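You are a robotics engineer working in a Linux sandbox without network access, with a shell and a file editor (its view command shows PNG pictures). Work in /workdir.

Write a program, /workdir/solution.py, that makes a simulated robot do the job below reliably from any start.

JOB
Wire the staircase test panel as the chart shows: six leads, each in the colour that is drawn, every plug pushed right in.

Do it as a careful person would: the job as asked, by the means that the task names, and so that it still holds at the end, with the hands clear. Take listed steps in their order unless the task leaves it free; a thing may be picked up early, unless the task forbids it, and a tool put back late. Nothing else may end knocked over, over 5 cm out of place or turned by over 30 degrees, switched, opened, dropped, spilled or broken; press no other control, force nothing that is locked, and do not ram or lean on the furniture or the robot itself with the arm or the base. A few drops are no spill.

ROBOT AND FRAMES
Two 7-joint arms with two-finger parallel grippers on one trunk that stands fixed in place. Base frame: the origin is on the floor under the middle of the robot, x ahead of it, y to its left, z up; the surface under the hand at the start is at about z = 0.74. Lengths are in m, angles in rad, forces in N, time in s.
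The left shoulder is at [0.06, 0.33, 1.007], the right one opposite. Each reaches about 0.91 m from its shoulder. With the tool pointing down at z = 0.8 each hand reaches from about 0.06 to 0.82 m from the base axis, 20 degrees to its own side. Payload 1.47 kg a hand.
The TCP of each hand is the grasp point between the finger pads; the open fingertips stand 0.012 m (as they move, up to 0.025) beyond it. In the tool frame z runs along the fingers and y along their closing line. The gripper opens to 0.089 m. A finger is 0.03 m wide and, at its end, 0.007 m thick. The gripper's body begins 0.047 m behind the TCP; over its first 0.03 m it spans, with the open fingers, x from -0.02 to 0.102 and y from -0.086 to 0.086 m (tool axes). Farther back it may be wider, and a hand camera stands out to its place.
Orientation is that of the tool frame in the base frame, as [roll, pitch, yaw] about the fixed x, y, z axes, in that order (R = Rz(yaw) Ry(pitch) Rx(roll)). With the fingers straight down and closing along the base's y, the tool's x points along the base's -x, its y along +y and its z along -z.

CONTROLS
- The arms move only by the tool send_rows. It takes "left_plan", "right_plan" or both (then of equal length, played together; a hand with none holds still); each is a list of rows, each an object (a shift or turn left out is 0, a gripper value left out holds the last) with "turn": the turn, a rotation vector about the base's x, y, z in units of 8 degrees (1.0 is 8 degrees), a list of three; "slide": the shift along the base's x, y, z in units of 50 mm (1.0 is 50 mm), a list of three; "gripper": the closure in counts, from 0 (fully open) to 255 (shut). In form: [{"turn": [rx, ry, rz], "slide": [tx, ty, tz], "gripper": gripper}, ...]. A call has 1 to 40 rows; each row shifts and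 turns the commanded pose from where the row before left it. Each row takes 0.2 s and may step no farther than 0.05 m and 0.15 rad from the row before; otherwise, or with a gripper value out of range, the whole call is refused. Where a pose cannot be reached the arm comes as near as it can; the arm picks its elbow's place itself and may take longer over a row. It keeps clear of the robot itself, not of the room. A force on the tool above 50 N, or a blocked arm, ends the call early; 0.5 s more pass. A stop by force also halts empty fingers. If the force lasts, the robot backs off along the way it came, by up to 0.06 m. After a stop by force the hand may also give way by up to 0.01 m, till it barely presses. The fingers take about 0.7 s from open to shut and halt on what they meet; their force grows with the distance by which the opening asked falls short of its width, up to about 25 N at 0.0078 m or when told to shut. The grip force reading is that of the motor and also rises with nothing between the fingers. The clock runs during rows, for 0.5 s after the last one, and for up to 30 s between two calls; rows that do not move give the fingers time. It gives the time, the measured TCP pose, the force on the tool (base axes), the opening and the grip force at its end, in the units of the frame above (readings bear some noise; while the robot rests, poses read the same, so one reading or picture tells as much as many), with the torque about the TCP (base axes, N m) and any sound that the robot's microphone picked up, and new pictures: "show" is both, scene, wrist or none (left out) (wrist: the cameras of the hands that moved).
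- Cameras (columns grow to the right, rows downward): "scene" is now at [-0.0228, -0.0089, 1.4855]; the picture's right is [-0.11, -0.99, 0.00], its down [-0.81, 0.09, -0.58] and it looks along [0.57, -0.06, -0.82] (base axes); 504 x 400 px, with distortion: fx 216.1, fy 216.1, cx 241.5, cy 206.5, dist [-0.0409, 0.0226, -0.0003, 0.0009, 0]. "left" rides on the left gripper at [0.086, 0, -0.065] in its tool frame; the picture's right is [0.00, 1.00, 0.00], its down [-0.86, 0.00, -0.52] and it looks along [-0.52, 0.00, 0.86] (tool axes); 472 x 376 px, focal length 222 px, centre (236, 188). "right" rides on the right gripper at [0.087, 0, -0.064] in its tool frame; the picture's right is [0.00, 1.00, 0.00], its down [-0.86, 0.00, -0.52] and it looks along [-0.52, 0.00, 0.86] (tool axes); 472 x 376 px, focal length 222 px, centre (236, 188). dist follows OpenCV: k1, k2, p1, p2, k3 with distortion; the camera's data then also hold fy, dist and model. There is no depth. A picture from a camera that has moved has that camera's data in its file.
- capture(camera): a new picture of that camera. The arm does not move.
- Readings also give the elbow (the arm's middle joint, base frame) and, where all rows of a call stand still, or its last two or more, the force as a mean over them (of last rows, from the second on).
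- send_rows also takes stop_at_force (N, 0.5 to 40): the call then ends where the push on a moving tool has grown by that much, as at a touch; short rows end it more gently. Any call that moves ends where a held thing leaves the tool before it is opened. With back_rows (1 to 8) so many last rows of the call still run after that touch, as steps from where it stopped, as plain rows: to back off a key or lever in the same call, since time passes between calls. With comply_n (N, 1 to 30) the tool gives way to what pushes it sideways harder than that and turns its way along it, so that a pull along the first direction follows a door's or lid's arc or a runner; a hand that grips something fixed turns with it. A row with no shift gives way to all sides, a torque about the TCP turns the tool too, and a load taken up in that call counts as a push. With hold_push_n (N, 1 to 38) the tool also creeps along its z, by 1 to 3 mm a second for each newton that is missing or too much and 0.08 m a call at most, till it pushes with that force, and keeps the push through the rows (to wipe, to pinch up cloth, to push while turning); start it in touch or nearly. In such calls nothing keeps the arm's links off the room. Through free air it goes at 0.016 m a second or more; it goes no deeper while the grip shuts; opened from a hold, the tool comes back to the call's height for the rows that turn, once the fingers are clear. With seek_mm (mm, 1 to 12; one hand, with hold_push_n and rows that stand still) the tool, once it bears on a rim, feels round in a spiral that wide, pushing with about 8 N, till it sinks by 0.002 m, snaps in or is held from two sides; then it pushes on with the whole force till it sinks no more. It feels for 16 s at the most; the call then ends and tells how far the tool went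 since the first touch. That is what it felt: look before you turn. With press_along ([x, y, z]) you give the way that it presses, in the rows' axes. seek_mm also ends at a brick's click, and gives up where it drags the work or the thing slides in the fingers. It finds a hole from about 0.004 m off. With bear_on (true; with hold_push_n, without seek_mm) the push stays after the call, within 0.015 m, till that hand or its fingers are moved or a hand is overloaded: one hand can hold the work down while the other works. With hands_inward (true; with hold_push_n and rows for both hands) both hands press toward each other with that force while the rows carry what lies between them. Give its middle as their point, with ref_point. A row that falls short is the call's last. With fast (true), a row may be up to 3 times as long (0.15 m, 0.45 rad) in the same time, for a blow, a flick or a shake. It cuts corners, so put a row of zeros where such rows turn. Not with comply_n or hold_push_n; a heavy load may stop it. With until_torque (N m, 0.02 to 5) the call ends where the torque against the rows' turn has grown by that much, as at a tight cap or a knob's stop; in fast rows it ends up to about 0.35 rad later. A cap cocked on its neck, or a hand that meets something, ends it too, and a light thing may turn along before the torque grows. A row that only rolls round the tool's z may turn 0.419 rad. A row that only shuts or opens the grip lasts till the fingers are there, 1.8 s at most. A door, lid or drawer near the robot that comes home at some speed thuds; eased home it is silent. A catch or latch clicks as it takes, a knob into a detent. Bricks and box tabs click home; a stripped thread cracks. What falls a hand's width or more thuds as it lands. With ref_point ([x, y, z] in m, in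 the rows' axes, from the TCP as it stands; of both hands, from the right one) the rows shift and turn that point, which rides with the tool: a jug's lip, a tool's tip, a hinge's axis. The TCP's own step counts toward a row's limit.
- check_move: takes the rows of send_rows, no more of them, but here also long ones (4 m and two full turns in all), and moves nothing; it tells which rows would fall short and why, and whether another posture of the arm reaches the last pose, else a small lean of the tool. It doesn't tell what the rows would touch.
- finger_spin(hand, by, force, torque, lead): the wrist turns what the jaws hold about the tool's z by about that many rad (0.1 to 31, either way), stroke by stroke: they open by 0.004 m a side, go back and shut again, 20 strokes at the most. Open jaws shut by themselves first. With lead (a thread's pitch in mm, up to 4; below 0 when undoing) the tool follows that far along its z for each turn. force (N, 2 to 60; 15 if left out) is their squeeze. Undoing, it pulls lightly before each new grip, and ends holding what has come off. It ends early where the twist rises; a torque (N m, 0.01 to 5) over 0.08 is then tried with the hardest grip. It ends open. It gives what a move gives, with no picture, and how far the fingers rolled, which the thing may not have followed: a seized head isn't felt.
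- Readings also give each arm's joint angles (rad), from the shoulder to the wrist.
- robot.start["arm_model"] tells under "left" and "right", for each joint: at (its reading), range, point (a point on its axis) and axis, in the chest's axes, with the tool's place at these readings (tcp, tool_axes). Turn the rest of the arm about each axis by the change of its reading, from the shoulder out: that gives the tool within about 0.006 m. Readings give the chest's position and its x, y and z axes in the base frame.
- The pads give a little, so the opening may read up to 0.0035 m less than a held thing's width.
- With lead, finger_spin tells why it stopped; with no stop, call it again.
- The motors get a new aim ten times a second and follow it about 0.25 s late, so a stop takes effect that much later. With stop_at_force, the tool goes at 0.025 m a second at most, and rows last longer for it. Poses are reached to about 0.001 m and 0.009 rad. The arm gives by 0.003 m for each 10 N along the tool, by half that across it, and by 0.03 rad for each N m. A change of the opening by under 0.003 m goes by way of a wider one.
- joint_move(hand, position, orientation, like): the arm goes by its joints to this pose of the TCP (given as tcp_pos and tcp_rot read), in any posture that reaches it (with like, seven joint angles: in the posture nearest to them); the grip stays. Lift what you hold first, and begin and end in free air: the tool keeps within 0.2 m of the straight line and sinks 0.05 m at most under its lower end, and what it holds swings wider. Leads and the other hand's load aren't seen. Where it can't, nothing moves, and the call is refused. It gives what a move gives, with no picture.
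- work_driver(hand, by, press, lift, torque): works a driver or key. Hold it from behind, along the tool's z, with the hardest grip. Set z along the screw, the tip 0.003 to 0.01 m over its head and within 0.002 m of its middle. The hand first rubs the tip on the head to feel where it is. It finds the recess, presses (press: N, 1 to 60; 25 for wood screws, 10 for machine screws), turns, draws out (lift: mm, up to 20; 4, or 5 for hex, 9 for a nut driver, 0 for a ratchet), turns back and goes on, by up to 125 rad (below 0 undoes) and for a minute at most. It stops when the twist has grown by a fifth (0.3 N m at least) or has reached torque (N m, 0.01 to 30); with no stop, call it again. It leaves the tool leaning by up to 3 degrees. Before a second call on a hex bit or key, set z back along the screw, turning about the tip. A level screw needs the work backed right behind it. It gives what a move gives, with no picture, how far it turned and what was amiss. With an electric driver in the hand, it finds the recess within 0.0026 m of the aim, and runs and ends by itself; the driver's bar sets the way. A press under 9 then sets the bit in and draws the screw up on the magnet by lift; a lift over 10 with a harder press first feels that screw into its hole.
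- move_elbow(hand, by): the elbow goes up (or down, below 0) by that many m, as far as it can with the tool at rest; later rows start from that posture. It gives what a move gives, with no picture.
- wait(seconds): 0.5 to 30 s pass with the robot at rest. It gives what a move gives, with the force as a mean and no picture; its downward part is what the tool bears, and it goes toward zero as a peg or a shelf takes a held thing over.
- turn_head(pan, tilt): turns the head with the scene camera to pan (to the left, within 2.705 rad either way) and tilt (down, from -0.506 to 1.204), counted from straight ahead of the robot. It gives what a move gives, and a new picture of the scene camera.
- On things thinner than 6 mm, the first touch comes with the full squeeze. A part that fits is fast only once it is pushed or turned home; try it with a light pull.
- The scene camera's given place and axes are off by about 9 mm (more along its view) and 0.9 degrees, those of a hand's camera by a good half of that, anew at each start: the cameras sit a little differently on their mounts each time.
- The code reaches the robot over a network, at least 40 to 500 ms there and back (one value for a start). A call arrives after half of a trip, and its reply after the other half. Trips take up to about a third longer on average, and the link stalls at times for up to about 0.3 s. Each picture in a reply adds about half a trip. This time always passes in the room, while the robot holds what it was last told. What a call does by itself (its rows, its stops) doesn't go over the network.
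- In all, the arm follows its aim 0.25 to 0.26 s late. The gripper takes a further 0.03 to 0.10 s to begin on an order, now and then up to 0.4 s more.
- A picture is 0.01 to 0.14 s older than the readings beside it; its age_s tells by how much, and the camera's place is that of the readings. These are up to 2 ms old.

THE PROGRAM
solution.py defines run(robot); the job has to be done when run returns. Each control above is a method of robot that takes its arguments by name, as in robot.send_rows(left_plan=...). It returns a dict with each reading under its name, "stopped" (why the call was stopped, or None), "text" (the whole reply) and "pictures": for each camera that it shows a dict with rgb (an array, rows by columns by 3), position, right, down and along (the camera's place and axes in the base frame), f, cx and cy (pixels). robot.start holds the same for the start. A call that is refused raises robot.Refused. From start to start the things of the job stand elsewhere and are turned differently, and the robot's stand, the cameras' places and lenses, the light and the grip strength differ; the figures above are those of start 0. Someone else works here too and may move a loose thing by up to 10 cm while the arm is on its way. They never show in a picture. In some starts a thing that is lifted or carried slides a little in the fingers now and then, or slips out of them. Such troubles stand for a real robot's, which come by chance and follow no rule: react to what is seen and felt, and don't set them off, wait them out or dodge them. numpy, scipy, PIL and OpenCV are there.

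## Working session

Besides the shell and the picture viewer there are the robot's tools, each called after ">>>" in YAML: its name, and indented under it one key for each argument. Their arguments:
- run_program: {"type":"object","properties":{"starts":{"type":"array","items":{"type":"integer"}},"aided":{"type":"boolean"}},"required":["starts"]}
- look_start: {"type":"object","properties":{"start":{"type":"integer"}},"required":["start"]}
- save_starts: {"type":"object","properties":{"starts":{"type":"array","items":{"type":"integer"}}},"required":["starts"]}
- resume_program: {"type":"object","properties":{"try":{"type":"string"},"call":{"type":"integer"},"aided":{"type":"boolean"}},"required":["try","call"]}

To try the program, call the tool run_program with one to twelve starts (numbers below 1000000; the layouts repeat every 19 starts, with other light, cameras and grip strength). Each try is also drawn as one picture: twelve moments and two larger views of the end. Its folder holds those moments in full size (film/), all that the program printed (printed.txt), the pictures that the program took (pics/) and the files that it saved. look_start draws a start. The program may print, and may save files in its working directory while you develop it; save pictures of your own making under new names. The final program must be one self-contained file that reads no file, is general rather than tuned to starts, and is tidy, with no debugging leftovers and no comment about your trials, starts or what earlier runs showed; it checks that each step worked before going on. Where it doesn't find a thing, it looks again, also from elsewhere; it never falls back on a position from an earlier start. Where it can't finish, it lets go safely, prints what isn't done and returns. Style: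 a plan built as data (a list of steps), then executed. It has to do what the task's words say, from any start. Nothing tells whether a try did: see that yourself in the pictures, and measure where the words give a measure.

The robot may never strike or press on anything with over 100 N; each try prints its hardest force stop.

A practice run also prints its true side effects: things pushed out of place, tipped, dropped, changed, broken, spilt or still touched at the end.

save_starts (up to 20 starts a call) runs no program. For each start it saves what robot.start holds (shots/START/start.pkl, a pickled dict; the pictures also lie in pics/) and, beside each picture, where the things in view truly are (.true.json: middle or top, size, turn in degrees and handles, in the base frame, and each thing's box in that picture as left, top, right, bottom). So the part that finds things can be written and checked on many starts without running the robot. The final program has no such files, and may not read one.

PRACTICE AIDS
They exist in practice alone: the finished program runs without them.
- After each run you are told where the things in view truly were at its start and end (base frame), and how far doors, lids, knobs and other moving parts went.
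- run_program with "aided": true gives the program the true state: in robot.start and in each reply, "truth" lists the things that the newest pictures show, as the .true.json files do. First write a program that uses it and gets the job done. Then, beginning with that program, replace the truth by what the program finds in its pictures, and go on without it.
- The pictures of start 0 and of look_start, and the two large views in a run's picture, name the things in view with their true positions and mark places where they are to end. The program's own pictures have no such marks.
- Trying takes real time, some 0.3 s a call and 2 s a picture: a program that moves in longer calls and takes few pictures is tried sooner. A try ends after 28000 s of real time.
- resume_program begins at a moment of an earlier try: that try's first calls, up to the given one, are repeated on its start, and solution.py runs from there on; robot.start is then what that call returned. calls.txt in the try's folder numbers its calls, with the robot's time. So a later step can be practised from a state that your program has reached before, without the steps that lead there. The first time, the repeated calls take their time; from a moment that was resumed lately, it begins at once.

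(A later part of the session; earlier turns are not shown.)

```bash
cd /workdir && wc -l src/*.py && cat src/a_head.py && cat src/f_job.py
```

```text
  103 src/a_head.py
  143 src/b_panel.py
   72 src/c_chart.py
  201 src/d_plug.py
  172 src/e_arms.py
  654 src/f_job.py
 1345 total
"""Wire the staircase test panel as its chart shows.

The hand cameras are calibrated on the panel's sockets and the chart is read. Each lead is then
worked with both hands: the nearer hand (the giver) lifts a plug off the mat and passes it to the
other (the taker), which holds it from behind and pushes it into its socket. The plan is a list of
steps; when a step does not work out, the rest of the plan is made anew from the state of the leads.
"""
import copy
import itertools
from dataclasses import dataclass, field

import cv2
import numpy as np
from scipy.optimize import least_squares
from scipy.spatial.transform import Rotation

HANDS = ("left", "right")
SIDE = {"left": 1.0, "right": -1.0}
OTHER = {"left": "right", "right": "left"}
X, Y, Z = np.eye(3)

# The panel, in its own frame: origin in the middle of its face, x to the back, y to the left.
SOCKETS = {
    "N": (-0.070, 0.140), "E": (-0.070, 0.090), "BELL": (-0.070, 0.035), "L": (-0.020, 0.140),
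    "FUSE IN": (0.045, 0.140), "FUSE OUT": (0.045, 0.090),
    "DOWN C": (-0.005, 0.055), "DOWN 1": (0.045, 0.010), "DOWN 2": (-0.005, 0.010),
    "UP C": (-0.005, -0.140), "UP 1": (0.045, -0.095), "UP 2": (-0.005, -0.095),
    "LAMP N": (-0.070, -0.030), "LAMP L": (-0.070, -0.140),
}
LAYOUT = np.array([(x, y, 0.0) for x, y in SOCKETS.values()])
SOCKET_RADIUS = 0.0083
PANEL_HALF = np.array([0.100, 0.170])
PANEL_HEIGHT = 0.0395
ROUGH_FACE_LEVEL = 0.79
FITTINGS = [(-0.070, -0.085), (0.050, -0.137), (0.050, 0.049)]  # the lamp and the two switches
MAT_MIDDLE, MAT_HALF = np.array([0.025, 0.0]), np.array([0.16, 0.44])

# A plug, measured along its axis from the middle of its body.
BODY_RADIUS, BODY_HALF = 0.006, 0.015
PIN_RADIUS, PIN_END = 0.002, 0.032
SLEEVE_END, CABLE_RADIUS = -0.026, 0.002
PICK_POINT = 0.0195

# The gripper, in the tool frame.
FULL_OPENING, PICK_OPENING, PASS_OPENING = 0.089, 0.022, 0.032
PLUG_OPENINGS = (0.009, 0.0145)
FINGERTIP, FINGER_HALF = 0.0238, 0.015
CAMERA = np.array([0.086, 0.0, -0.065])
CAMERA_TILT = 31.0

# The arm.
SHOULDER = np.array([0.06, 0.33, 1.007])
WRIST_BEHIND, WRIST_ASIDE, WRIST_REACH = 0.247, 0.076, 0.615
BARRED_FACING = 142  # degrees to its own side, which the wrist cannot turn a camera through


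class Mishap(Exception):
    """A step did not work out."""


class Standstill(Exception):
    """The work cannot go on without doing harm."""


# ---------------------------------------------------------------- geometry

def unit(v):
    return v / np.maximum(np.linalg.norm(v, axis=-1, keepdims=True), 1e-9)


def turn(axis, degrees):
    return Rotation.from_rotvec(np.radians(degrees) * axis).as_matrix()


def bearing(v):
    return float(np.degrees(np.arctan2(v[1], v[0])))


def tool_axes(facing, lean=0.0):
    """The tool pointing down with its camera toward the bearing `facing`, the wrist leaning
    toward the camera's side by `lean` degrees."""
    return turn(Z, facing) @ turn(Y, lean) @ np.diag([1.0, -1.0, -1.0])


@dataclass
class Pose:
    place: np.ndarray
    axes: np.ndarray

    @classmethod
    def putting(cls, point, at, axes):
        """The pose with these axes whose own `point` lies at `at`."""
        return cls(at - axes @ point, axes)

    def outer(self, points):
        return np.asarray(points) @ self.axes.T + self.place

    def inner(self, points):
        return (np.asarray(points) - self.place) @ self.axes

    def shifted(self, by):
        return Pose(self.place + by, self.axes)



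# ---------------------------------------------------------------- the job

# How a plug is held, in the tool frame: across the fingertips (cable toward the camera or away
# from it) as it comes off the mat, or along the fingers as it goes into a socket.
ACROSS = {way: Plug(np.array([way * PICK_POINT, 0.0, FINGERTIP - 0.005]), -way * X) for way in (1, -1)}
ALONG = Plug(FINGERTIP * Z, turn(Y, 8) @ Z)

# Where a plug can be. A loose plug that the giver cannot pick up is astray; a seated plug that
# does not look right in is proud.
SEATED, PROUD, TAKER, GIVER, LOOSE, ASTRAY = "seated", "proud", "taker", "giver", "loose", "astray"

# For each state of a lead's two plugs, the next action and the state that it leads to.
NEXT = {
    (LOOSE, LOOSE): ("pick", (GIVER, LOOSE)),
    (GIVER, LOOSE): ("hand_over", (TAKER, LOOSE)),
    (TAKER, LOOSE): ("pick", (TAKER, GIVER)),
    (TAKER, GIVER): ("insert", (SEATED, GIVER)),
    (SEATED, GIVER): ("hand_over", (SEATED, TAKER)),
    (SEATED, TAKER): ("insert", (SEATED, SEATED)),
    (SEATED, LOOSE): ("pick", (SEATED, GIVER)),
    (TAKER, ASTRAY): ("insert", (SEATED, ASTRAY)),
    (SEATED, ASTRAY): ("unplug", (GIVER, ASTRAY)),
    (GIVER, ASTRAY): ("put_back", (LOOSE, LOOSE)),
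    (ASTRAY, ASTRAY): ("gather", (GIVER, ASTRAY)),
    (SEATED, PROUD): ("unplug", (SEATED, TAKER)),
}
SURVEY = ("find_panel", "calibrate", "read_chart", "find_leads")
LEAD_COUNT = 6
MISHAPS_PER_LEAD, MISHAPS_OTHERWISE = 10, 5


@dataclass(eq=False)
class Lead:
    colour: str
    sockets: list
    giver: str
    home: np.ndarray
    loose: list
    seated: list = field(default_factory=list)
    held: dict = field(default_factory=dict)
    proud: dict = field(default_factory=dict)
    reseated: set = field(default_factory=set)
    astray: bool = False
    mishaps: int = 0
    failing: list = field(default_factory=list)

    @property
    def taker(self):
        return OTHER[self.giver]

    @property
    def state(self):
        if len(self.seated) == 2:
            return SEATED, PROUD if self.proud else SEATED
        plugs = [SEATED] * len(self.seated) + [TAKER] * (self.taker in self.held) + [GIVER] * (self.giver in self.held)
        return tuple(plugs + [ASTRAY if self.astray else LOOSE] * (2 - len(plugs)))

    def lose(self, hand, place):
        """Note that a hand's plug now lies loose near a place."""
        self.loose = self.loose[:self.state.count(LOOSE)] + [place]
        self.held.pop(hand, None)
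        self.astray = self.giver in self.held

    def unseat(self, name, place):
        """Note that the plug of a socket is out of it, near a place."""
        self.loose = self.loose[:self.state.count(LOOSE)] + [place]
        self.seated.remove(name)
        if self.proud.pop(name, None):
            self.reseated.add(name)

    def __str__(self):
        return f"the {self.colour} lead from {self.sockets[0]} to {self.sockets[1]}"


@dataclass
class Step:
    action: str
    lead: Lead = None

    def __str__(self):
        return self.action.replace("_", " ") + (f" ({self.lead})" if self.lead else "")


class Job:
    def __init__(self, robot):
        self.robot = robot
        self.arms = Arms(robot)
        self.panel = None
        self.wiring = []
        self.leads = []
        self.done = set()
        self.mishaps = 0

    # ------------------------------------------------------------ places and moves

    @property
    def face(self):
        return self.panel.place[2]

    def socket(self, name):
        return self.panel.outer([*SOCKETS[name], 0.0])

    def seated(self, name):
        """A plug as it stands when it is right in this socket."""
        return Plug(self.socket(name) + 0.016 * Z, -Z)

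    def over_leads(self, hand, back=-0.045, out=0.29):
        return overhead(hand, self.panel.outer([back, SIDE[hand] * out, -PANEL_HEIGHT]))

    def aside(self, hand):
        """Where a hand is clear of everything."""
        return self.over_leads(hand).shifted(0.12 * Z)

    def in_front(self, hand, out):
        return viewpoint(self.panel.outer([-0.03, SIDE[hand] * out, 0.0]), 0.27, -SIDE[hand] * 175, 15)

    def beside(self, hand, place, height=0.10):
        """Where a hand waits while the other one works at a place."""
        return rolled(hand, FINGERTIP * Z, on_level(place, self.face + height) + [0.02, SIDE[hand] * 0.135, 0], 28)

    def go(self, *legs, **options):
        """A move that nothing should stop."""
        stopped = self.arms.move(*legs, **options)
        if stopped:
            raise Mishap(stopped)
        for hand, goal in legs[-1].items():
            if not self.arms.is_at(hand, goal, 0.008, 0.06):
                print('SHORT', self.arms.readings['text'][:300])
                raise Mishap(f"the {hand} hand fell short of its goal")

    def travel(self, goals, **options):
        """Go to the goals by a way that clears the panel and what stands on it."""
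        def raised(pose):
            return pose.shifted(max(0.0, self.face + 0.13 - pose.outer(FINGERTIP * Z)[2]) * Z)

        self.go({hand: raised(self.arms.aim[hand]) for hand in goals},
                {hand: raised(goal) for hand, goal in goals.items()}, goals, rest=1, **options)
        for hand in goals:
            self.arms.ease(hand)

    def withdraw(self, hand):
        """Take an empty hand up and away from the cables, feeling whether one has caught on it.
        A loop that hangs over the camera slides off when the hand bows and draws back."""
        arms, start = self.arms, self.arms.pose(hand)
        facing, back = bearing(start.axes[:, 0]), -unit(on_level(start.axes[:, 0], 0))
        low = start.shifted(0.025 * back + 0.035 * Z)
        high = rolled(hand, FINGERTIP * Z, on_level(start.place + 0.045 * back, self.face + 0.16), 0)
        if not arms.move({hand: low}, {hand: high}, stop_at_force=4):
            return
        for swing, lean in ((0, 45), (40, 55), (-25, 55)):
            print('CAUGHT', hand, swing)
            bowed = Pose.putting(CAMERA, on_level(start.place + 0.05 * back, self.face + 0.13),
                                 tool_axes(facing + SIDE[hand] * swing, lean))
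            arms.move({hand: arms.aim[hand].shifted(-0.02 * Z)}, stop_at_force=8)
            if not arms.move({hand: bowed}, {hand: bowed.shifted(0.12 * Z)}, stop_at_force=4):
                return
        raise Standstill(f"a cable has caught on the {hand} hand")

    # ------------------------------------------------------------ looking round

    def find_panel(self):
        """Find roughly where the panel stands."""
        planes = [Pose(np.array([0.5, 0.0, ROUGH_FACE_LEVEL + rise]), turn(Z, yaw))
                  for rise in (-0.018, 0, 0.018) for yaw in range(-45, 46, 3)]
        for eye in ([] if self.mishaps else [None]) + [(0.45, 0.0), (0.35, 0.08), (0.55, -0.08)]:
            if eye is None:
                views = [View(picture) for picture in self.robot.start["pictures"].values()]
            else:
                self.go({hand: Pose(on_level(eye, ROUGH_FACE_LEVEL + 0.28) + SIDE[hand] * 0.17 * Y,
                                    tool_axes(-SIDE[hand] * 175)) for hand in HANDS},
                        openings=dict.fromkeys(HANDS, FULL_OPENING), rest=1)
                views = [self.arms.look(hand) for hand in HANDS]
            match, panel = max((match_layout(view, planes, (0.25, 0.4), 0.003) for view in views),
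                               key=lambda found: found[0])
            print('panel',match)
            if match > 0.35:
                self.panel = Pose(on_level(panel.place, ROUGH_FACE_LEVEL), panel.axes)
                return
        raise Mishap("the panel was not found")

    def calibrate(self):
        """Look at the sockets from three sides with each hand, to place the panel and the cameras exactly."""
        arms, pictures, sightings = self.arms, [], []
        self.go({"left": Pose(self.panel.outer([-0.05, 0.33, 0.23]), tool_axes(-140))})
        for hand in ("right", "left"):
            for distance, facing, lean in ((0.23, -130, -10), (0.22, -55, -28), (0.20, 75, 20)):
                self.go({hand: viewpoint(self.panel.place, distance, SIDE[hand] * facing, lean)}, rest=1)
                view = arms.look(hand)
                arms.ease(hand)
                pictures.append((hand, view.picture))
                pixels = socket_pixels(view, apparent_panel(view, self.panel))
                if len(pixels) > 3:
                    sightings.append((hand, view.picture, pixels))
            if sum(sighting[0] == hand for sighting in sightings) < 2:
                raise Mishap(f"the {hand} camera did not see the sockets")
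            arms.white[hand] = face_colour(View(pictures[-2][1]), self.panel)
            self.travel({hand: self.over_leads(hand)}, openings={hand: PICK_OPENING})
        panel, mounts, _ = calibrate(sightings, self.panel)
        pictures += [(hand, self.robot.start["pictures"][hand]) for hand in HANDS]
        sightings = [(hand, picture, socket_pixels(View(picture, mounts[hand]), panel)) for hand, picture in pictures]
        panel, mounts, misfit = calibrate([sighting for sighting in sightings if sighting[2]], panel)
        print('cal',panel.place.round(4),misfit)
        if misfit > 0.3:
            raise Mishap("the views of the panel do not agree")
        self.panel, arms.mount = panel, mounts

    def read_chart(self):
        for eye in ([-0.06, 0, 0.27], [-0.03, -0.05, 0.25], [-0.03, 0.05, 0.25], [-0.09, 0, 0.29]):
            self.go({"right": Pose.putting(CAMERA, self.panel.outer(eye), tool_axes(175, 40))}, rest=1)
            self.wiring = read_chart(self.arms.look("right"), self.panel)
            print(self.wiring)
            if len(self.wiring) == LEAD_COUNT:
                return
        raise Mishap("the chart could not be read")

    def find_leads(self):
        """Find the leads on either side of the panel and give each its pair of sockets."""
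        wanted = {colour: [wire[1:] for wire in self.wiring if wire[0] == colour] for colour in COLOURS}
        found = {colour: {} for colour in COLOURS}
        for where in ((-0.045, 0.29), (0.0, 0.34), (-0.09, 0.25), (0.07, 0.28)):
            self.travel({hand: self.over_leads(hand, *where) for hand in HANDS})
            for hand in HANDS:
                view = self.arms.look(hand)
                for colour in COLOURS:
                    plugs = [plug for plug in lying_plugs(Evidence(view, colour), self.panel)
                             if plug.centre[2] < self.face][:2]
                    print(hand,colour,[(p.centre.round(3).tolist(),round(p.match,2)) for p in plugs])
                    if len(plugs) > len(found[colour].get(hand, [])):
                        found[colour][hand] = plugs
            if all(sum(len(plugs) == 2 for plugs in sides.values()) >= len(wanted[colour])
                   for colour, sides in found.items()):
                break

        def stretch(pairing):
            return sum(np.sum((self.socket(name) - SHOULDER * [1, -SIDE[giver], 1]) ** 2) ** 4
                       for giver, names in pairing for name in names)

        for colour, sides in found.items():
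            givers = sorted(sides, key=lambda hand: -sum(plug.match for plug in sides[hand]))[:len(wanted[colour])]
            pairings = [list(zip(givers, order)) for order in itertools.permutations(wanted[colour])]
            for giver, names in min(pairings, key=stretch):
< truncated lines 355-481 >
...sp.shifted(0.08 * Z)}, {hand: near})
        arms.settle(hand, near, 0.002)
        touched = (arms.move({hand: grasp.shifted(0.006 * Z)}, pace=0.005, stop_at_force=5)
                   or arms.move({hand: grasp}, pace=0.001, stop_at_force=5))
        if touched and arms.pose(hand).place[2] > grasp.place[2] + (0.0045 if by_wall else 0.003):
            raise Mishap("the fingers met something on their way down")
        arms.grip(hand, 0)
        return grip

    def pick(self, lead):
        """The giver takes a lying plug by the front of its body."""
        hand = lead.giver
        plugs, view = self.locate(lead)
        free = [plug for plug in plugs
                if self.can_reach(hand, plug) and lies_clear(view, self.cables(lead, view, plug.centre), plug).all()]
        if not free:
            lead.astray = not plugs or "pick" in lead.failing
            raise Mishap("no plug was found where the fingers can get at it")
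        plug = min(free, key=lambda plug: SIDE[hand] * plug.centre[1])
        grip = self.pinch(hand, plug)
        if not self.holds_plug(hand):
            raise Mishap("the fingers did not close on the plug")
        lead.held[hand] = grip
        lead.loose = [other.centre for other in plugs if other is not plug] or [plug.centre]

    def gather(self, lead):
        """The giver takes a lead by its cable, as it cannot get at the plugs."""
        hand, end = lead.giver, lead.loose[lead.mishaps % len(lead.loose)]
        lead.astray = False
        view, spot = self.look_down(lead, end + 0.03 * X)
        stretches = [stretch for stretch in free_stretches(view, lead.colour, self.cables(lead, view, spot), self.panel)
                     if self.can_reach(hand, stretch)]
        if not stretches:
            raise Mishap("no free stretch of the cable was found")
        near_end = min(stretches, key=lambda stretch: abs(np.linalg.norm(stretch.point(PICK_POINT) - end) - 0.06))
        grip = self.pinch(hand, near_end)
        if not 0.001 < self.arms.opening(hand) < PLUG_OPENINGS[1]:
            raise Mishap("the fingers did not close on the cable")
        lead.held[hand], lead.astray = grip, True

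    def holds_plug(self, hand):
        return PLUG_OPENINGS[0] < self.arms.opening(hand) < PLUG_OPENINGS[1]

    def lane(self, lead, back, out=0.0):
        """A place on the strip of the mat where a lead lay."""
        across = np.clip(abs(self.panel.inner(lead.home)[1]), 0.245, 0.34) + out
        return self.panel.outer([back, SIDE[lead.giver] * across, -PANEL_HEIGHT])

    def free_place(self, lead, hand):
        """Where a hand can lay a plug so that it is easy to pick up again."""
        if hand == lead.giver and not lead.seated and len(lead.held) == 1:
            return self.lane(lead, 0.05, 0.025)
        places = [self.panel.outer([back, across, 0.0])
                  for back in np.linspace(-0.06, 0.04, 11) for across in np.linspace(-0.11, 0.11, 23)]
        return max(places, key=lambda place: self.room(Plug(place + BODY_RADIUS * Z, -X)) - 0.2 * place[0])

    def set_down(self, lead, hand):
        """Lay a held plug down and let go of it."""
        grip, place, other = lead.held[hand], self.free_place(lead, hand), OTHER[hand]
        pose = rolled(hand, grip.centre, place, 0)
        pose = pose.shifted((place[2] + 0.003 - pose.outer([grip.point(PIN_END), FINGERTIP * Z])[:, 2].min()) * Z)
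        self.travel({hand: pose.shifted(0.05 * Z), other: self.beside(other, place, 0.15)})
        self.arms.move({hand: pose}, stop_at_force=4)
        self.arms.grip(hand, PASS_OPENING)
        lead.lose(hand, place)
        self.withdraw(hand)

    def put_back(self, lead):
        """The giver lifts the whole lead clear and lays it out on the mat again."""
        hand, centre = lead.giver, lead.held[lead.giver].centre
        self.travel({lead.taker: self.aside(lead.taker)})
        hanging = rolled(hand, centre, self.lane(lead, -0.09, -0.01) + 0.56 * Z, 0, -30)
        self.go({hand: self.arms.aim[hand].shifted(0.08 * Z)}, {hand: hanging}, stop_at_force=7)
        laid_out = rolled(hand, centre, self.lane(lead, 0.07) + 0.2 * Z, 0)
        self.go({hand: hanging.shifted(-0.14 * Z)}, {hand: laid_out}, pace=0.015)
        lead.loose = [self.lane(lead, -0.06, -0.01)]
        lead.astray = False
        self.set_down(lead, hand)

    # ------------------------------------------------------------ passing and plugging in

    def show(self, lead, hand, at):
        """Hold a plug up to the other hand's camera and see how it sits in the fingers. Gives the
        view, and whether the plug was made out in it."""
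        other, guess = OTHER[hand], lead.held[hand]
        self.travel({hand: rolled(hand, guess.centre, at, 20),
                     other: rolled(other, CAMERA, at + [0.035, SIDE[other] * 0.13, 0.10], 30, -5)})
        view = self.arms.look(other)
        evidence = Evidence(view.within(self.arms.pose(hand)), lead.colour, "front" if hand == lead.taker else "rear")
        grip = fit_plug(evidence, guess, [0.006 * X, 0.006 * Z], 0.3 * np.cross(Y, guess.axis), pull=0.04)
        print('measure',hand,((grip.centre-guess.centre)*1e3).round(1),round(slant(grip)-slant(guess),1),round(grip.match,2))
        if grip.match > 0.33:
            lead.held[hand] = grip
        return view, lead.held[hand] is grip

    def hand_over(self, lead):
        """The taker takes the giver's plug by the rear of its body, with the cable below its fingers."""
        giver, taker, arms = lead.giver, lead.taker, self.arms
        if lead.seated:
            middle = np.mean([self.socket(name) for name in lead.sockets], 0)
            at = middle + [-0.02, SIDE[giver] * 0.04, 0.21]
        else:
            at = on_level(lead.loose[0], self.face + 0.135) + [0.03, SIDE[giver] * 0.03, 0]
        for _ in range(20):
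            if not in_reach(taker, passing(giver, ALONG, at)):
                at = at + [-0.003, SIDE[taker] * 0.01, 0]
        _, seen = self.show(lead, giver, at)
        grip = lead.held[giver]
        wanted = taking_grip(grip)
        if wanted is None or (lead.failing and not seen):
            self.set_down(lead, giver)
            raise Mishap("the plug sits badly in the fingers")
        print('wanted', ((wanted.centre-ALONG.centre)*1e3).round(1), round(slant(wanted)))
        offer, take = passing(giver, grip, at), passing(giver, wanted, at)
        ready = take.shifted(0.035 * Z - 0.05 * take.axes[:, 2])
        self.go({giver: offer, taker: ready}, openings={taker: PASS_OPENING})
        take = passing(giver, wanted, arms.pose(giver).outer(grip.centre))
        self.go({taker: take}, pace=0.02)
        arms.settle(taker, take, 0.002)
        arms.grip(taker, 0)
        if not self.holds_plug(taker):
            arms.grip(taker, PASS_OPENING)
            self.go({taker: ready})
            raise Mishap("the plug was not taken over")
        taken = lead.held.pop(giver).out_of(arms.pose(giver)).within(arms.pose(taker))
        lead.held[taker] = Plug(taken.centre * [1, 0, 1], unit(taken.axis * [1, 0, 1]))
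        arms.grip(giver, 0.028)
        self.go({giver: offer.shifted(-0.06 * offer.axes[:, 2] + 0.02 * SIDE[giver] * Y)})

    def carry(self, lead, to):
        """Both hands carry the lead over the panel, high enough for its cable to hang clear."""
        def holding_over(place):
            place = on_level(place, self.face + 0.22)
            return {lead.taker: rolled(lead.taker, FINGERTIP * Z, place, 20),
                    lead.giver: rolled(lead.giver, FINGERTIP * Z, place + SIDE[lead.giver] * 0.18 * Y, 10)}

        start = self.arms.aim[lead.giver]
        if np.linalg.norm((self.arms.aim[lead.taker].place - to)[:2]) > 0.05 or start.place[2] < self.face + 0.08:
            self.go({lead.giver: start.shifted(0.09 * Z)}, holding_over(start.place - SIDE[lead.giver] * 0.18 * Y),
                    holding_over(to), pace=0.04)

    def insert(self, lead):
        """The taker pushes its plug into the lead's next socket until it snaps home."""
        hand, arms = lead.taker, self.arms
        name = next(name for name in lead.sockets if name not in lead.seated)
        socket = self.socket(name)

        def over(height):
            grip = lead.held[hand]
            return Pose.putting(grip.point(PIN_END), socket + height * Z, upright(hand, socket, slant(grip)))

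        if lead.giver in lead.held:
            self.carry(lead, socket)
        view, seen = self.show(lead, hand, socket + 0.12 * Z)
        if lead.failing and not (seen and abs(slant(lead.held[hand])) < 25):
            self.set_down(lead, hand)
            raise Mishap("the plug sits badly in the fingers")
        self.follow_panel(view)
        self.go({hand: over(0.03), lead.giver: self.beside(lead.giver, socket + SIDE[lead.giver] * 0.02 * Y, 0.15)},
                pace=0.03, rest=1)
        self.follow_panel(arms.look(hand))
        self.go({hand: over(0.006)}, pace=0.012)
        arms.settle(hand, over(0.006), 0.0012)
        snaps = arms.sounds.count("snap")
        arms.send({hand: [{}] * 12}, press_along=[0, 0, -1], hold_push_n=22, seek_mm=5)
        print('push',((arms.pose(hand).place-over(0).place)*1e3).round(1),arms.readings[hand+'_force'],arms.readings.get('heard'),str(arms.readings['stopped'])[:90])
        if arms.sounds.count("snap") == snaps and arms.pose(hand).place[2] < over(-0.007).place[2]:
            arms.send({hand: [{}] * 12}, press_along=[0, 0, -1], hold_push_n=28, comply_n=3)
            print('push',((arms.pose(hand).place-over(0).place)*1e3).round(1),arms.readings[hand+'_force'],arms.readings.get('heard'),str(arms.readings['stopped'])[:90])
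        arms.aim[hand] = arms.pose(hand)
        if arms.sounds.count("snap") == snaps:
            arms.move({hand: arms.aim[hand].shifted(0.03 * Z)}, pace=0.004)
            raise Mishap(f"the plug did not go home in {name}")
        del lead.held[hand]
        lead.seated.append(name)
        arms.grip(hand, PICK_OPENING)
        self.withdraw(hand)

    def unplug(self, lead):
        """Draw a plug out again: by the taker to seat it anew, or by the giver to put the lead back."""
        hand, name = (lead.taker, min(lead.proud)) if PROUD in lead.state else (lead.giver, lead.seated[0])
        arms, plug = self.arms, lead.proud.get(name, self.seated(name))
        axes = turn(Z, SIDE[hand] * 25 * (lead.failing.count("unplug") % 2)) @ upright(hand, plug.centre, slant(ALONG))
        grasp = Pose.putting(ALONG.centre, plug.centre, axes)
        self.travel({hand: grasp.shifted(0.08 * Z - 0.02 * axes[:, 0]),
                     OTHER[hand]: self.beside(OTHER[hand], plug.centre, 0.15)}, openings={hand: PASS_OPENING})
        self.go({hand: grasp.shifted(0.02 * Z - 0.02 * axes[:, 0])}, {hand: grasp}, stop_at_force=6)
        arms.grip(hand, 0)
        if arms.opening(hand) < PLUG_OPENINGS[1]:
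            lead.unseat(name, plug.centre)
        if not self.holds_plug(hand):
            raise Mishap("the fingers did not close on the seated plug")
        lead.held[hand] = ALONG
        self.go({hand: grasp.shifted(0.03 * Z)}, pace=0.004)

    # ------------------------------------------------------------ the plan

    def plan(self):
        """The steps that are still to be done."""
        if self.mishaps >= MISHAPS_OTHERWISE:
            return []
        steps = [Step(action) for action in SURVEY if action not in self.done]
        if steps:
            return steps
        for lead in self.leads:
            state = lead.state
            while state in NEXT and lead.mishaps < MISHAPS_PER_LEAD:
                action, state = NEXT[state]
                steps.append(Step(action, lead))
        return steps + [Step("inspect")] * ("inspect" not in self.done)

    def execute(self, steps):
        """Do the steps in turn, up to the first that does not work out."""
        for step in steps:
            print('STEP', step.action, step.lead, round(self.arms.readings['time_s']))
            _checkpoint(self)
            try:
                if step.lead:
                    getattr(self, step.action)(step.lead)
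                    step.lead.failing.clear()
                else:
                    getattr(self, step.action)()
                    self.done.add(step.action)
            except (Mishap, self.robot.Refused) as mishap:
                print('MISHAP', step.action, mishap)
                print(f"Planning anew after {step}: {mishap}")
                self.recover(step)
                return

    def recover(self, step):
        """After a mishap, find out which hands still hold a plug and free the others. If a step keeps
        failing, the lead is taken up in another way."""
        arms, lead = self.arms, step.lead
        if not lead:
            self.mishaps += 1
            if step.action in SURVEY:
                self.done.clear()
            return
        lead.mishaps += 1
        lead.failing.append(step.action)
        arms.send({hand: [{}] * 4 for hand in HANDS})
        for hand in HANDS:
            if hand in lead.held and not self.holds_plug(hand):
                lead.lose(hand, arms.pose(hand).place)
            if hand not in lead.held:
                arms.grip(hand, PASS_OPENING)
                arms.move({hand: arms.aim[hand].shifted(-0.04 * arms.aim[hand].axes[:, 2])},
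                          openings={hand: PASS_OPENING}, stop_at_force=6)
                if arms.opening(hand) < PICK_OPENING:
                    self.mishaps, lead.mishaps = MISHAPS_OTHERWISE, MISHAPS_PER_LEAD
            if arms.pose(hand).place[2] > self.face + 0.12:
                arms.ease(hand)
        holding = [hand for hand in (lead.taker, lead.giver) if hand in lead.held]
        stuck = lead.failing.count(step.action) % 3 == 0
        if lead.mishaps >= MISHAPS_PER_LEAD:
            self.let_go(lead, holding)
        elif stuck and step.action == "pick":
            lead.astray = True
        elif stuck:
            self.let_go(lead, holding[:1])

    def let_go(self, lead, hands):
        for hand in hands:
            try:
                self.set_down(lead, hand)
            except (Mishap, self.robot.Refused):
                self.arms.grip(hand, PASS_OPENING)
                if hand in lead.held:
                    lead.lose(hand, self.arms.pose(hand).place)

    def undone(self):
        """What is not done, in words."""
        if not self.done.issuperset(SURVEY):
            return ["no lead is plugged in: the panel or its chart could not be made out"]
        wired = [set(lead.seated) for lead in self.leads if not lead.proud]
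        return ([f"the {colour} lead from {a} to {b}" for colour, a, b in self.wiring if {a, b} not in wired]
                + ["the last look at the plugs"] * ("inspect" not in self.done))


def run(robot):
    job = Job(robot)
    while steps := job.plan():
        job.execute(steps)
    for item in job.undone():
        print("Not done:", item)
```

```bash
cd /workdir && cat src/e_arms.py; cat my/final.py; cat my/build.sh
```

```text
# ---------------------------------------------------------------- the arms

class Arms:
    """Moves the hands to poses and keeps their newest readings."""

    def __init__(self, robot):
        self.robot = robot
        self.readings = dict(robot.start)
        self.sounds = ""
        self.aim = {hand: self.pose(hand) for hand in HANDS}
        self.mount = {hand: np.zeros(6) for hand in HANDS}
        self.white = {hand: np.ones(3) for hand in HANDS}

    def pose(self, hand):
        return Pose(np.array(self.readings[f"{hand}_tcp_pos"]),
                    Rotation.from_euler("xyz", self.readings[f"{hand}_tcp_rot"]).as_matrix())

    def opening(self, hand):
        return self.readings[f"{hand}_grip_width"]

    def note(self, reply):
        self.readings = reply
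        self.sounds += reply.get("heard") or ""

    def is_at(self, hand, goal, distance, angle):
        pose = self.pose(hand)
        return (np.linalg.norm(pose.place - goal.place) < distance
                and Rotation.from_matrix(pose.axes @ goal.axes.T).magnitude() < angle)

    def send(self, rows, **options):
        """Play rows for one hand or both. Gives the reason if they were stopped."""
        stopped = None
        for first in range(0, len(next(iter(rows.values()))), 40):
            plans = {f"{hand}_plan": plan[first:first + 40] for hand, plan in rows.items()}
            self.note(self.robot.send_rows(**plans, **options))
            stopped = self.readings["stopped"]
            if stopped:
                break
        for hand in rows:
            if stopped or not self.is_at(hand, self.aim[hand], 0.003, 0.015):
                self.aim[hand] = self.pose(hand)
        return stopped

    def move(self, *legs, pace=0.048, openings=None, rest=0, **options):
        """Go through the legs, each a pose for one hand or both, by `pace` a row."""
        rows = {hand: [] for leg in legs for hand in leg}
        for leg in legs:
            ways = {hand: (goal.place - self.aim[hand].place, twist_between(hand, self.aim[hand].axes, goal.axes))
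                    for hand, goal in leg.items()}
            count = int(max(max(np.linalg.norm(slide) / pace, np.linalg.norm(twist) / 0.145)
                            for slide, twist in ways.values()) + 0.999)
            for hand in rows:
                slide, twist = ways.get(hand, np.zeros((2, 3)))
                rows[hand] += [{"slide": (slide / count / 0.05).tolist(),
                                "turn": (np.degrees(twist) / count / 8).tolist()} for _ in range(count)]
            self.aim.update(leg)
        rows = {hand: plan + [{} for _ in range(rest)] or [{}] for hand, plan in rows.items()}
        for hand, opening in (openings or {}).items():
            rows[hand][0]["gripper"] = closure(opening)
        return self.send(rows, **options)

    def settle(self, hand, goal, within):
        """Take up what a move in free air fell short by."""
        for _ in range(2):
            if np.linalg.norm(goal.place - self.pose(hand).place) > within:
                self.aim[hand] = self.pose(hand)
                self.move({hand: goal})

    def ease(self, hand):
        """Rows let the elbow wander. Bring it upright again before a joint runs into its end."""
        angles, goal = self.readings[f"{hand}_joint angles"], self.aim[hand]
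        if abs(angles[2]) < 0.7 and angles[5] > 0:
            return
        heading = -SIDE[hand] * np.radians(bearing(goal.outer(-WRIST_BEHIND * Z) - SHOULDER * [1, SIDE[hand], 1]))
        try:
            self.note(self.robot.joint_move(hand=hand, position=goal.place.tolist(),
                                            orientation=Rotation.from_matrix(goal.axes).as_euler("xyz").tolist(),
                                            like=[heading, 0.2, 0.0, angles[3], 0.0, 1.0, heading]))
        except self.robot.Refused as refusal:
            print('REFUSED', refusal)
            self.note(self.robot.move_elbow(hand=hand, by=0.1))

    def grip(self, hand, opening):
        self.send({hand: [{"gripper": closure(opening)}]})

    def look(self, hand):
        return View(self.robot.capture(camera=hand)["pictures"][hand], self.mount[hand], self.white[hand])


def closure(opening):
    return int(round(255 * (1 - opening / FULL_OPENING)))


def twist_between(hand, start, goal):
    """The turn of a hand from one set of axes to another, the way round that its wrist can go."""
    twist = Rotation.from_matrix(goal @ start.T).as_rotvec()
    before, after = ((SIDE[hand] * bearing(axes[:, 0]) - BARRED_FACING) % 360 for axes in (start, goal))
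    if abs(after - before) > 120 and SIDE[hand] * twist[2] * (after - before) < 0:
        return twist - 2 * np.pi * unit(twist)
    return twist


def viewpoint(target, distance, facing, lean):
    """The pose of a hand whose camera looks at the target from this distance."""
    axes = tool_axes(facing, lean)
    along = axes @ turn(Y, -CAMERA_TILT) @ Z
    return Pose.putting(CAMERA, target - distance * along, axes)


def overhead(hand, place):
    """The pose of an upright hand whose camera has a place in the free part of its picture."""
    return rolled(hand, CAMERA, place + [0.045, 0.0, 0.20], 0, -4)


def in_reach(hand, pose, stretch=0.0):
    """Whether the arm's wrist stays well within its reach from the shoulder."""
    shoulder = pose.inner(SHOULDER * [1, SIDE[hand], 1])
    return np.hypot(shoulder[2] + WRIST_BEHIND, np.hypot(*shoulder[:2]) - WRIST_ASIDE) < WRIST_REACH + stretch


def rolled(hand, point, at, roll, lean=0.0):
    """The pose that puts a point of the hand at a place, with the camera to the back of the bench
    and the wrist rolled to the arm's own side by `roll` degrees, or more if its reach needs it."""
    for angle in np.arange(roll, 81, 3):
        pose = Pose.putting(point, at, turn(X, -SIDE[hand] * angle) @ tool_axes(0, lean))
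        if in_reach(hand, pose):
            break
    return pose


def slant(grip):
    """The angle of a held plug from the line of the fingers toward the camera, in degrees."""
    return float(np.degrees(np.arctan2(grip.axis[0], grip.axis[2])))


def picking(plug):
    """The grip on a lying plug and the pose of the hand that takes it."""
    way = 1 if plug.axis[0] < 0.3 else -1
    return ACROSS[way], Pose.putting(ACROSS[way].centre, plug.centre, tool_axes(bearing(-way * plug.axis)))


def upright(hand, socket, lean):
    """The axes of a hand over a socket: facing the back, or the arm's own side if its reach needs it."""
    for facing in SIDE[hand] * np.arange(0, 91, 15):
        if in_reach(hand, Pose.putting(ALONG.point(PIN_END), socket + 0.02 * Z, tool_axes(facing, 10))):
            break
    return tool_axes(facing, np.clip(lean, -10, 16))


def passing(giver, grip, at):
    """The pose of either hand as a plug is passed: its pin points down and to the giver's side."""
    way = 1 if slant(grip) > 45 else -1
    return Pose.putting(grip.centre, at, tool_axes(way * SIDE[giver] * 90, slant(grip) - way * 50))


def taking_grip(offered):
    """How to hold a plug that the other hand offers: as deep as that hand's fingers leave room for."""
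    edge = FINGERTIP * Z + np.linspace(-FINGER_HALF, FINGER_HALF, 31)[:, None] * X
    for short, angle in itertools.product(np.arange(0, 0.0125, 0.001), (8, 4, 12, 0, 16)):
        axis = turn(Y, angle) @ Z
        grip = Plug(ALONG.centre + short * axis, axis)
        tips = passing("left", offered, 0 * Z).inner(passing("left", grip, 0 * Z).outer(edge))
        gaps = np.maximum([np.abs(tips[:, 0]) - FINGER_HALF, tips[:, 2] - FINGERTIP], 0)
        if np.hypot(*gaps).min() > 0.0028:
            return grip
    return None


def on_level(place, level):
    return np.array([place[0], place[1], level])
import glob,re,ast
s=''.join(open(f).read() for f in sorted(glob.glob('/workdir/src/[a-f]_*.py')))
L=[l for l in s.split('\n') if not re.match(r'\s*(_checkpoint\(|print\((?!"Not done|f"Planning))',l)]
s='\n'.join(L).replace('Refused as refusal:','Refused:')
s=re.sub(r'\n{4,}','\n\n\n',s); s=re.sub(r'\n+(# -----)',r'\n\n\n\1',s).rstrip()+'\n'
open('/workdir/solution.py','w').write(s)
t=ast.parse(s); words=re.findall(r'\w+',s)
names=[n.name for n in ast.walk(t) if isinstance(n,(ast.FunctionDef,ast.ClassDef))]+[n.id for n in ast.walk(t) if isinstance(n,ast.Name) and isinstance(n.ctx,ast.Store)]
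print('unused',{n for n in names if words.count(n)==1},'lines',s.count('\n'))
for i,l in enumerate(s.split('\n')):
    if len(l)>120 or 'print' in l: print(i+1,len(l),l.strip())
cd /workdir; cat src/[a-f]_*.py > my/core.py; cat my/core.py $1 my/devwrap.py > solution.py; python3 -c "import ast;ast.parse(open('/workdir/solution.py').read())"
```

```bash
cd /workdir && sed -n 245,385p src/f_job.py
```

```text
                names = sorted(names, key=lambda name: (-SOCKETS[name][0], SIDE[giver] * SOCKETS[name][1]))
                self.leads.append(Lead(colour, names, giver, np.mean(places, 0), places))
        # The slack of each lead falls to the back, so the panel is wired from the back to the front.
        self.leads.sort(key=lambda lead: (-SOCKETS[lead.sockets[1]][0], SOCKETS[lead.sockets[0]][0]))
        print([(str(l),l.giver) for l in self.leads])

    def follow_panel(self, view):
        """See whether the panel still stands in its place, and follow it if not."""
        grey = view.rgb.mean(-1)

        def sighted(panel):
            pairs = [(spot, socket_centre(view, grey, panel.outer(spot))) for spot in LAYOUT]
            return np.array([pair for pair in pairs if pair[1] is not None]).reshape(-1, 2, 3).swapaxes(0, 1)

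        spots, seen = sighted(self.panel)
        if len(spots) < 2:
            planes = [Pose(self.panel.place, turn(Z, yaw) @ self.panel.axes) for yaw in range(-30, 31)]
            spots, seen = sighted(match_layout(view, planes, (0.11, 0.11), 0.002)[1])
        print('follow', len(spots), len(spots) and (np.median(seen - self.panel.outer(spots), 0)*1e3).round(1))
        if len(spots) >= 3 and np.median(np.linalg.norm(seen - self.panel.outer(spots), axis=1)) > 0.002:
            before, after = ((points - points.mean(0)) @ [1, 1j, 0] for points in (spots, seen))
            self.panel = Pose.putting(spots.mean(0), seen.mean(0), turn(Z, np.angle(np.vdot(before, after), deg=True)))
            raise Mishap("the panel has moved")

    def stand_clear(self):
        self.travel({hand: self.aside(hand) for hand in HANDS}, openings=dict.fromkeys(HANDS, FULL_OPENING))

    def inspect(self):
        """Look at the wired panel from the front, to see that every plug still stands in its socket."""
        apart, close = ({hand: self.in_front(hand, out) for hand in HANDS} for out in (0.29, 0.12))
        self.stand_clear()
        self.go(apart, close, rest=1)
        views = [self.arms.look(hand) for hand in HANDS]
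        self.go(apart)
        self.stand_clear()
        self.follow_panel(views[0])
        wired = [lead for lead in self.leads if lead.state == (SEATED, SEATED)]
        # A plug snaps into its seat and pops out of it.
        heard_in = self.arms.sounds.count("snap") - self.arms.sounds.count("pop")
        margin = 0.2 if heard_in >= sum(len(lead.seated) for lead in self.leads) else 0.05
        print('heard', heard_in)
        for lead in wired:
            evidence = [Evidence(view, lead.colour, "body") for view in views]
            for name in lead.sockets:
                seated = self.seated(name)
                plug = standing_plug(evidence, seated, margin)
                print('inspect', name, plug and round(float(plug.centre[2]-self.seated(name).centre[2])*1e3,1))
                if plug is None:
                    if any(socket_centre(view, view.rgb.mean(-1), self.socket(name)) is not None for view in views):
                        lead.unseat(name, self.socket(name))
                elif plug is not seated and name not in lead.reseated:
                    lead.proud[name] = plug
        if any(lead.state != (SEATED, SEATED) for lead in wired):
            raise Mishap("not every plug is right in")

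    # ------------------------------------------------------------ picking up and laying down

    def room(self, plug):
        """How much room the fingers have round a lying plug; below 0 they cannot get at it."""
        plug = plug.within(self.panel)
        spot = plug.point(PICK_POINT)[:2]
        if plug.centre[2] < 0:
            return (np.abs(spot) - PANEL_HALF).max() - 0.029
        things = np.array([(*fitting, 0.018) for fitting in FITTINGS]
                          + [(*SOCKETS[name], 0.010) for lead in self.leads for name in lead.seated])
        offsets = np.abs((things[:, :2] - spot) @ turn(Z, bearing(plug.axis))[:2, :2]) - [FINGER_HALF, 0.022]
        return (np.linalg.norm(np.maximum(offsets, 0), axis=1) - things[:, 2]).min()

    def own_plugs(self, lead, view):
        """The loose plugs of a lead that a view shows."""
        plugs = lying_plugs(Evidence(view, lead.colour), self.panel)
        print('locate',[(p.centre.round(3).tolist(),round(bearing(-p.axis)),round(p.match,2)) for p in plugs])
        for other in self.leads:
            for name in other.seated if other.colour == lead.colour else []:
                pixel = view.project(self.seated(name).centre)
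                plugs = [plug for plug in plugs if plug.distance(view.on_level(pixel, plug.centre[2])) > 0.008]
            if other is not lead and other.colour == lead.colour and LOOSE in other.state:
                plugs = [plug for plug in plugs if plug.distance(other.home) > 0.08]
        return plugs[:lead.state.count(LOOSE)]

    def look_down(self, lead, place):
        """Look with the giver from above a place. Gives the view and the place that it is over."""
        local = np.clip(self.panel.inner(place), [-0.12, -0.40, 0], [0.14, 0.40, 0])
        place = self.panel.outer(local - PANEL_HEIGHT * Z * (abs(local[1]) > PANEL_HALF[1] + 0.02))
        self.travel({lead.giver: overhead(lead.giver, place),
                     lead.taker: self.beside(lead.taker, place, 0.19 if lead.failing else 0.10)},
                    openings={lead.giver: PICK_OPENING})
        return self.arms.look(lead.giver), place

    def locate(self, lead):
        """Find the loose plugs of a lead. Gives them and the view from right above them."""
        expected = np.mean(lead.loose, 0)
        spots = [expected + shift for shift in (0 * X, -0.07 * X, 0.10 * X, 0.12 * Y, -0.12 * Y)]
        for _ in range(8):
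            view, spot = self.look_down(lead, spots.pop(0))
            plugs = self.own_plugs(lead, view)
            if plugs:
                lead.loose = [plug.centre for plug in plugs]
                middle = np.mean([plug.centre for plug in plugs if plug.distance(plugs[0].centre) < 0.12], 0)
                if np.linalg.norm((middle - spot)[:2]) < 0.04:
                    return plugs, view
                spots.insert(0, middle)
            if not spots:
                break
        return [], view

    def cables(self, lead, view, place):
        """The map of the cables that may lie near a place. Only moved leads can lie on the panel,
        whose print looks like black cable."""
        on_mat = resting_level(self.panel, place) < self.face
        return cable_map(view, {other.colour for other in self.leads if on_mat or other.seated or other is lead})

    def can_reach(self, hand, plug):
        return self.room(plug) > 0 and in_reach(hand, picking(plug)[1], 0.015)

    def pinch(self, hand, plug):
        """Come down on a lying plug and shut the fingers. Gives the grip."""
        arms = self.arms
        grip, grasp = picking(plug)
        spot = self.panel.inner(grasp.place)[:2]
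        by_wall = plug.centre[2] < self.face and self.room(plug) < 0.011
        if by_wall:
            outward = self.panel.axes[:, :2] @ (np.sign(spot) * (np.abs(spot) > PANEL_HALF))
            grasp = grasp.shifted(0.0025 * (outward @ grasp.axes[:, 1]) * grasp.axes[:, 1])
        near = grasp.shifted(0.025 * Z)
        self.go({hand: grasp.shifted(0.08 * Z)}, {hand: near})
        arms.settle(hand, near, 0.002)
        touched = (arms.move({hand: grasp.shifted(0.006 * Z)}, pace=0.005, stop_at_force=5)
                   or arms.move({hand: grasp}, pace=0.001, stop_at_force=5))
        if touched and arms.pose(hand).place[2] > grasp.place[2] + (0.0045 if by_wall else 0.003):
            raise Mishap("the fingers met something on their way down")
        arms.grip(hand, 0)
        return grip

    def pick(self, lead):
        """The giver takes a lying plug by the front of its body."""
        hand = lead.giver
        plugs, view = self.locate(lead)
        free = [plug for plug in plugs
                if self.can_reach(hand, plug) and lies_clear(view, self.cables(lead, view, plug.centre), plug).all()]
        if not free:
```

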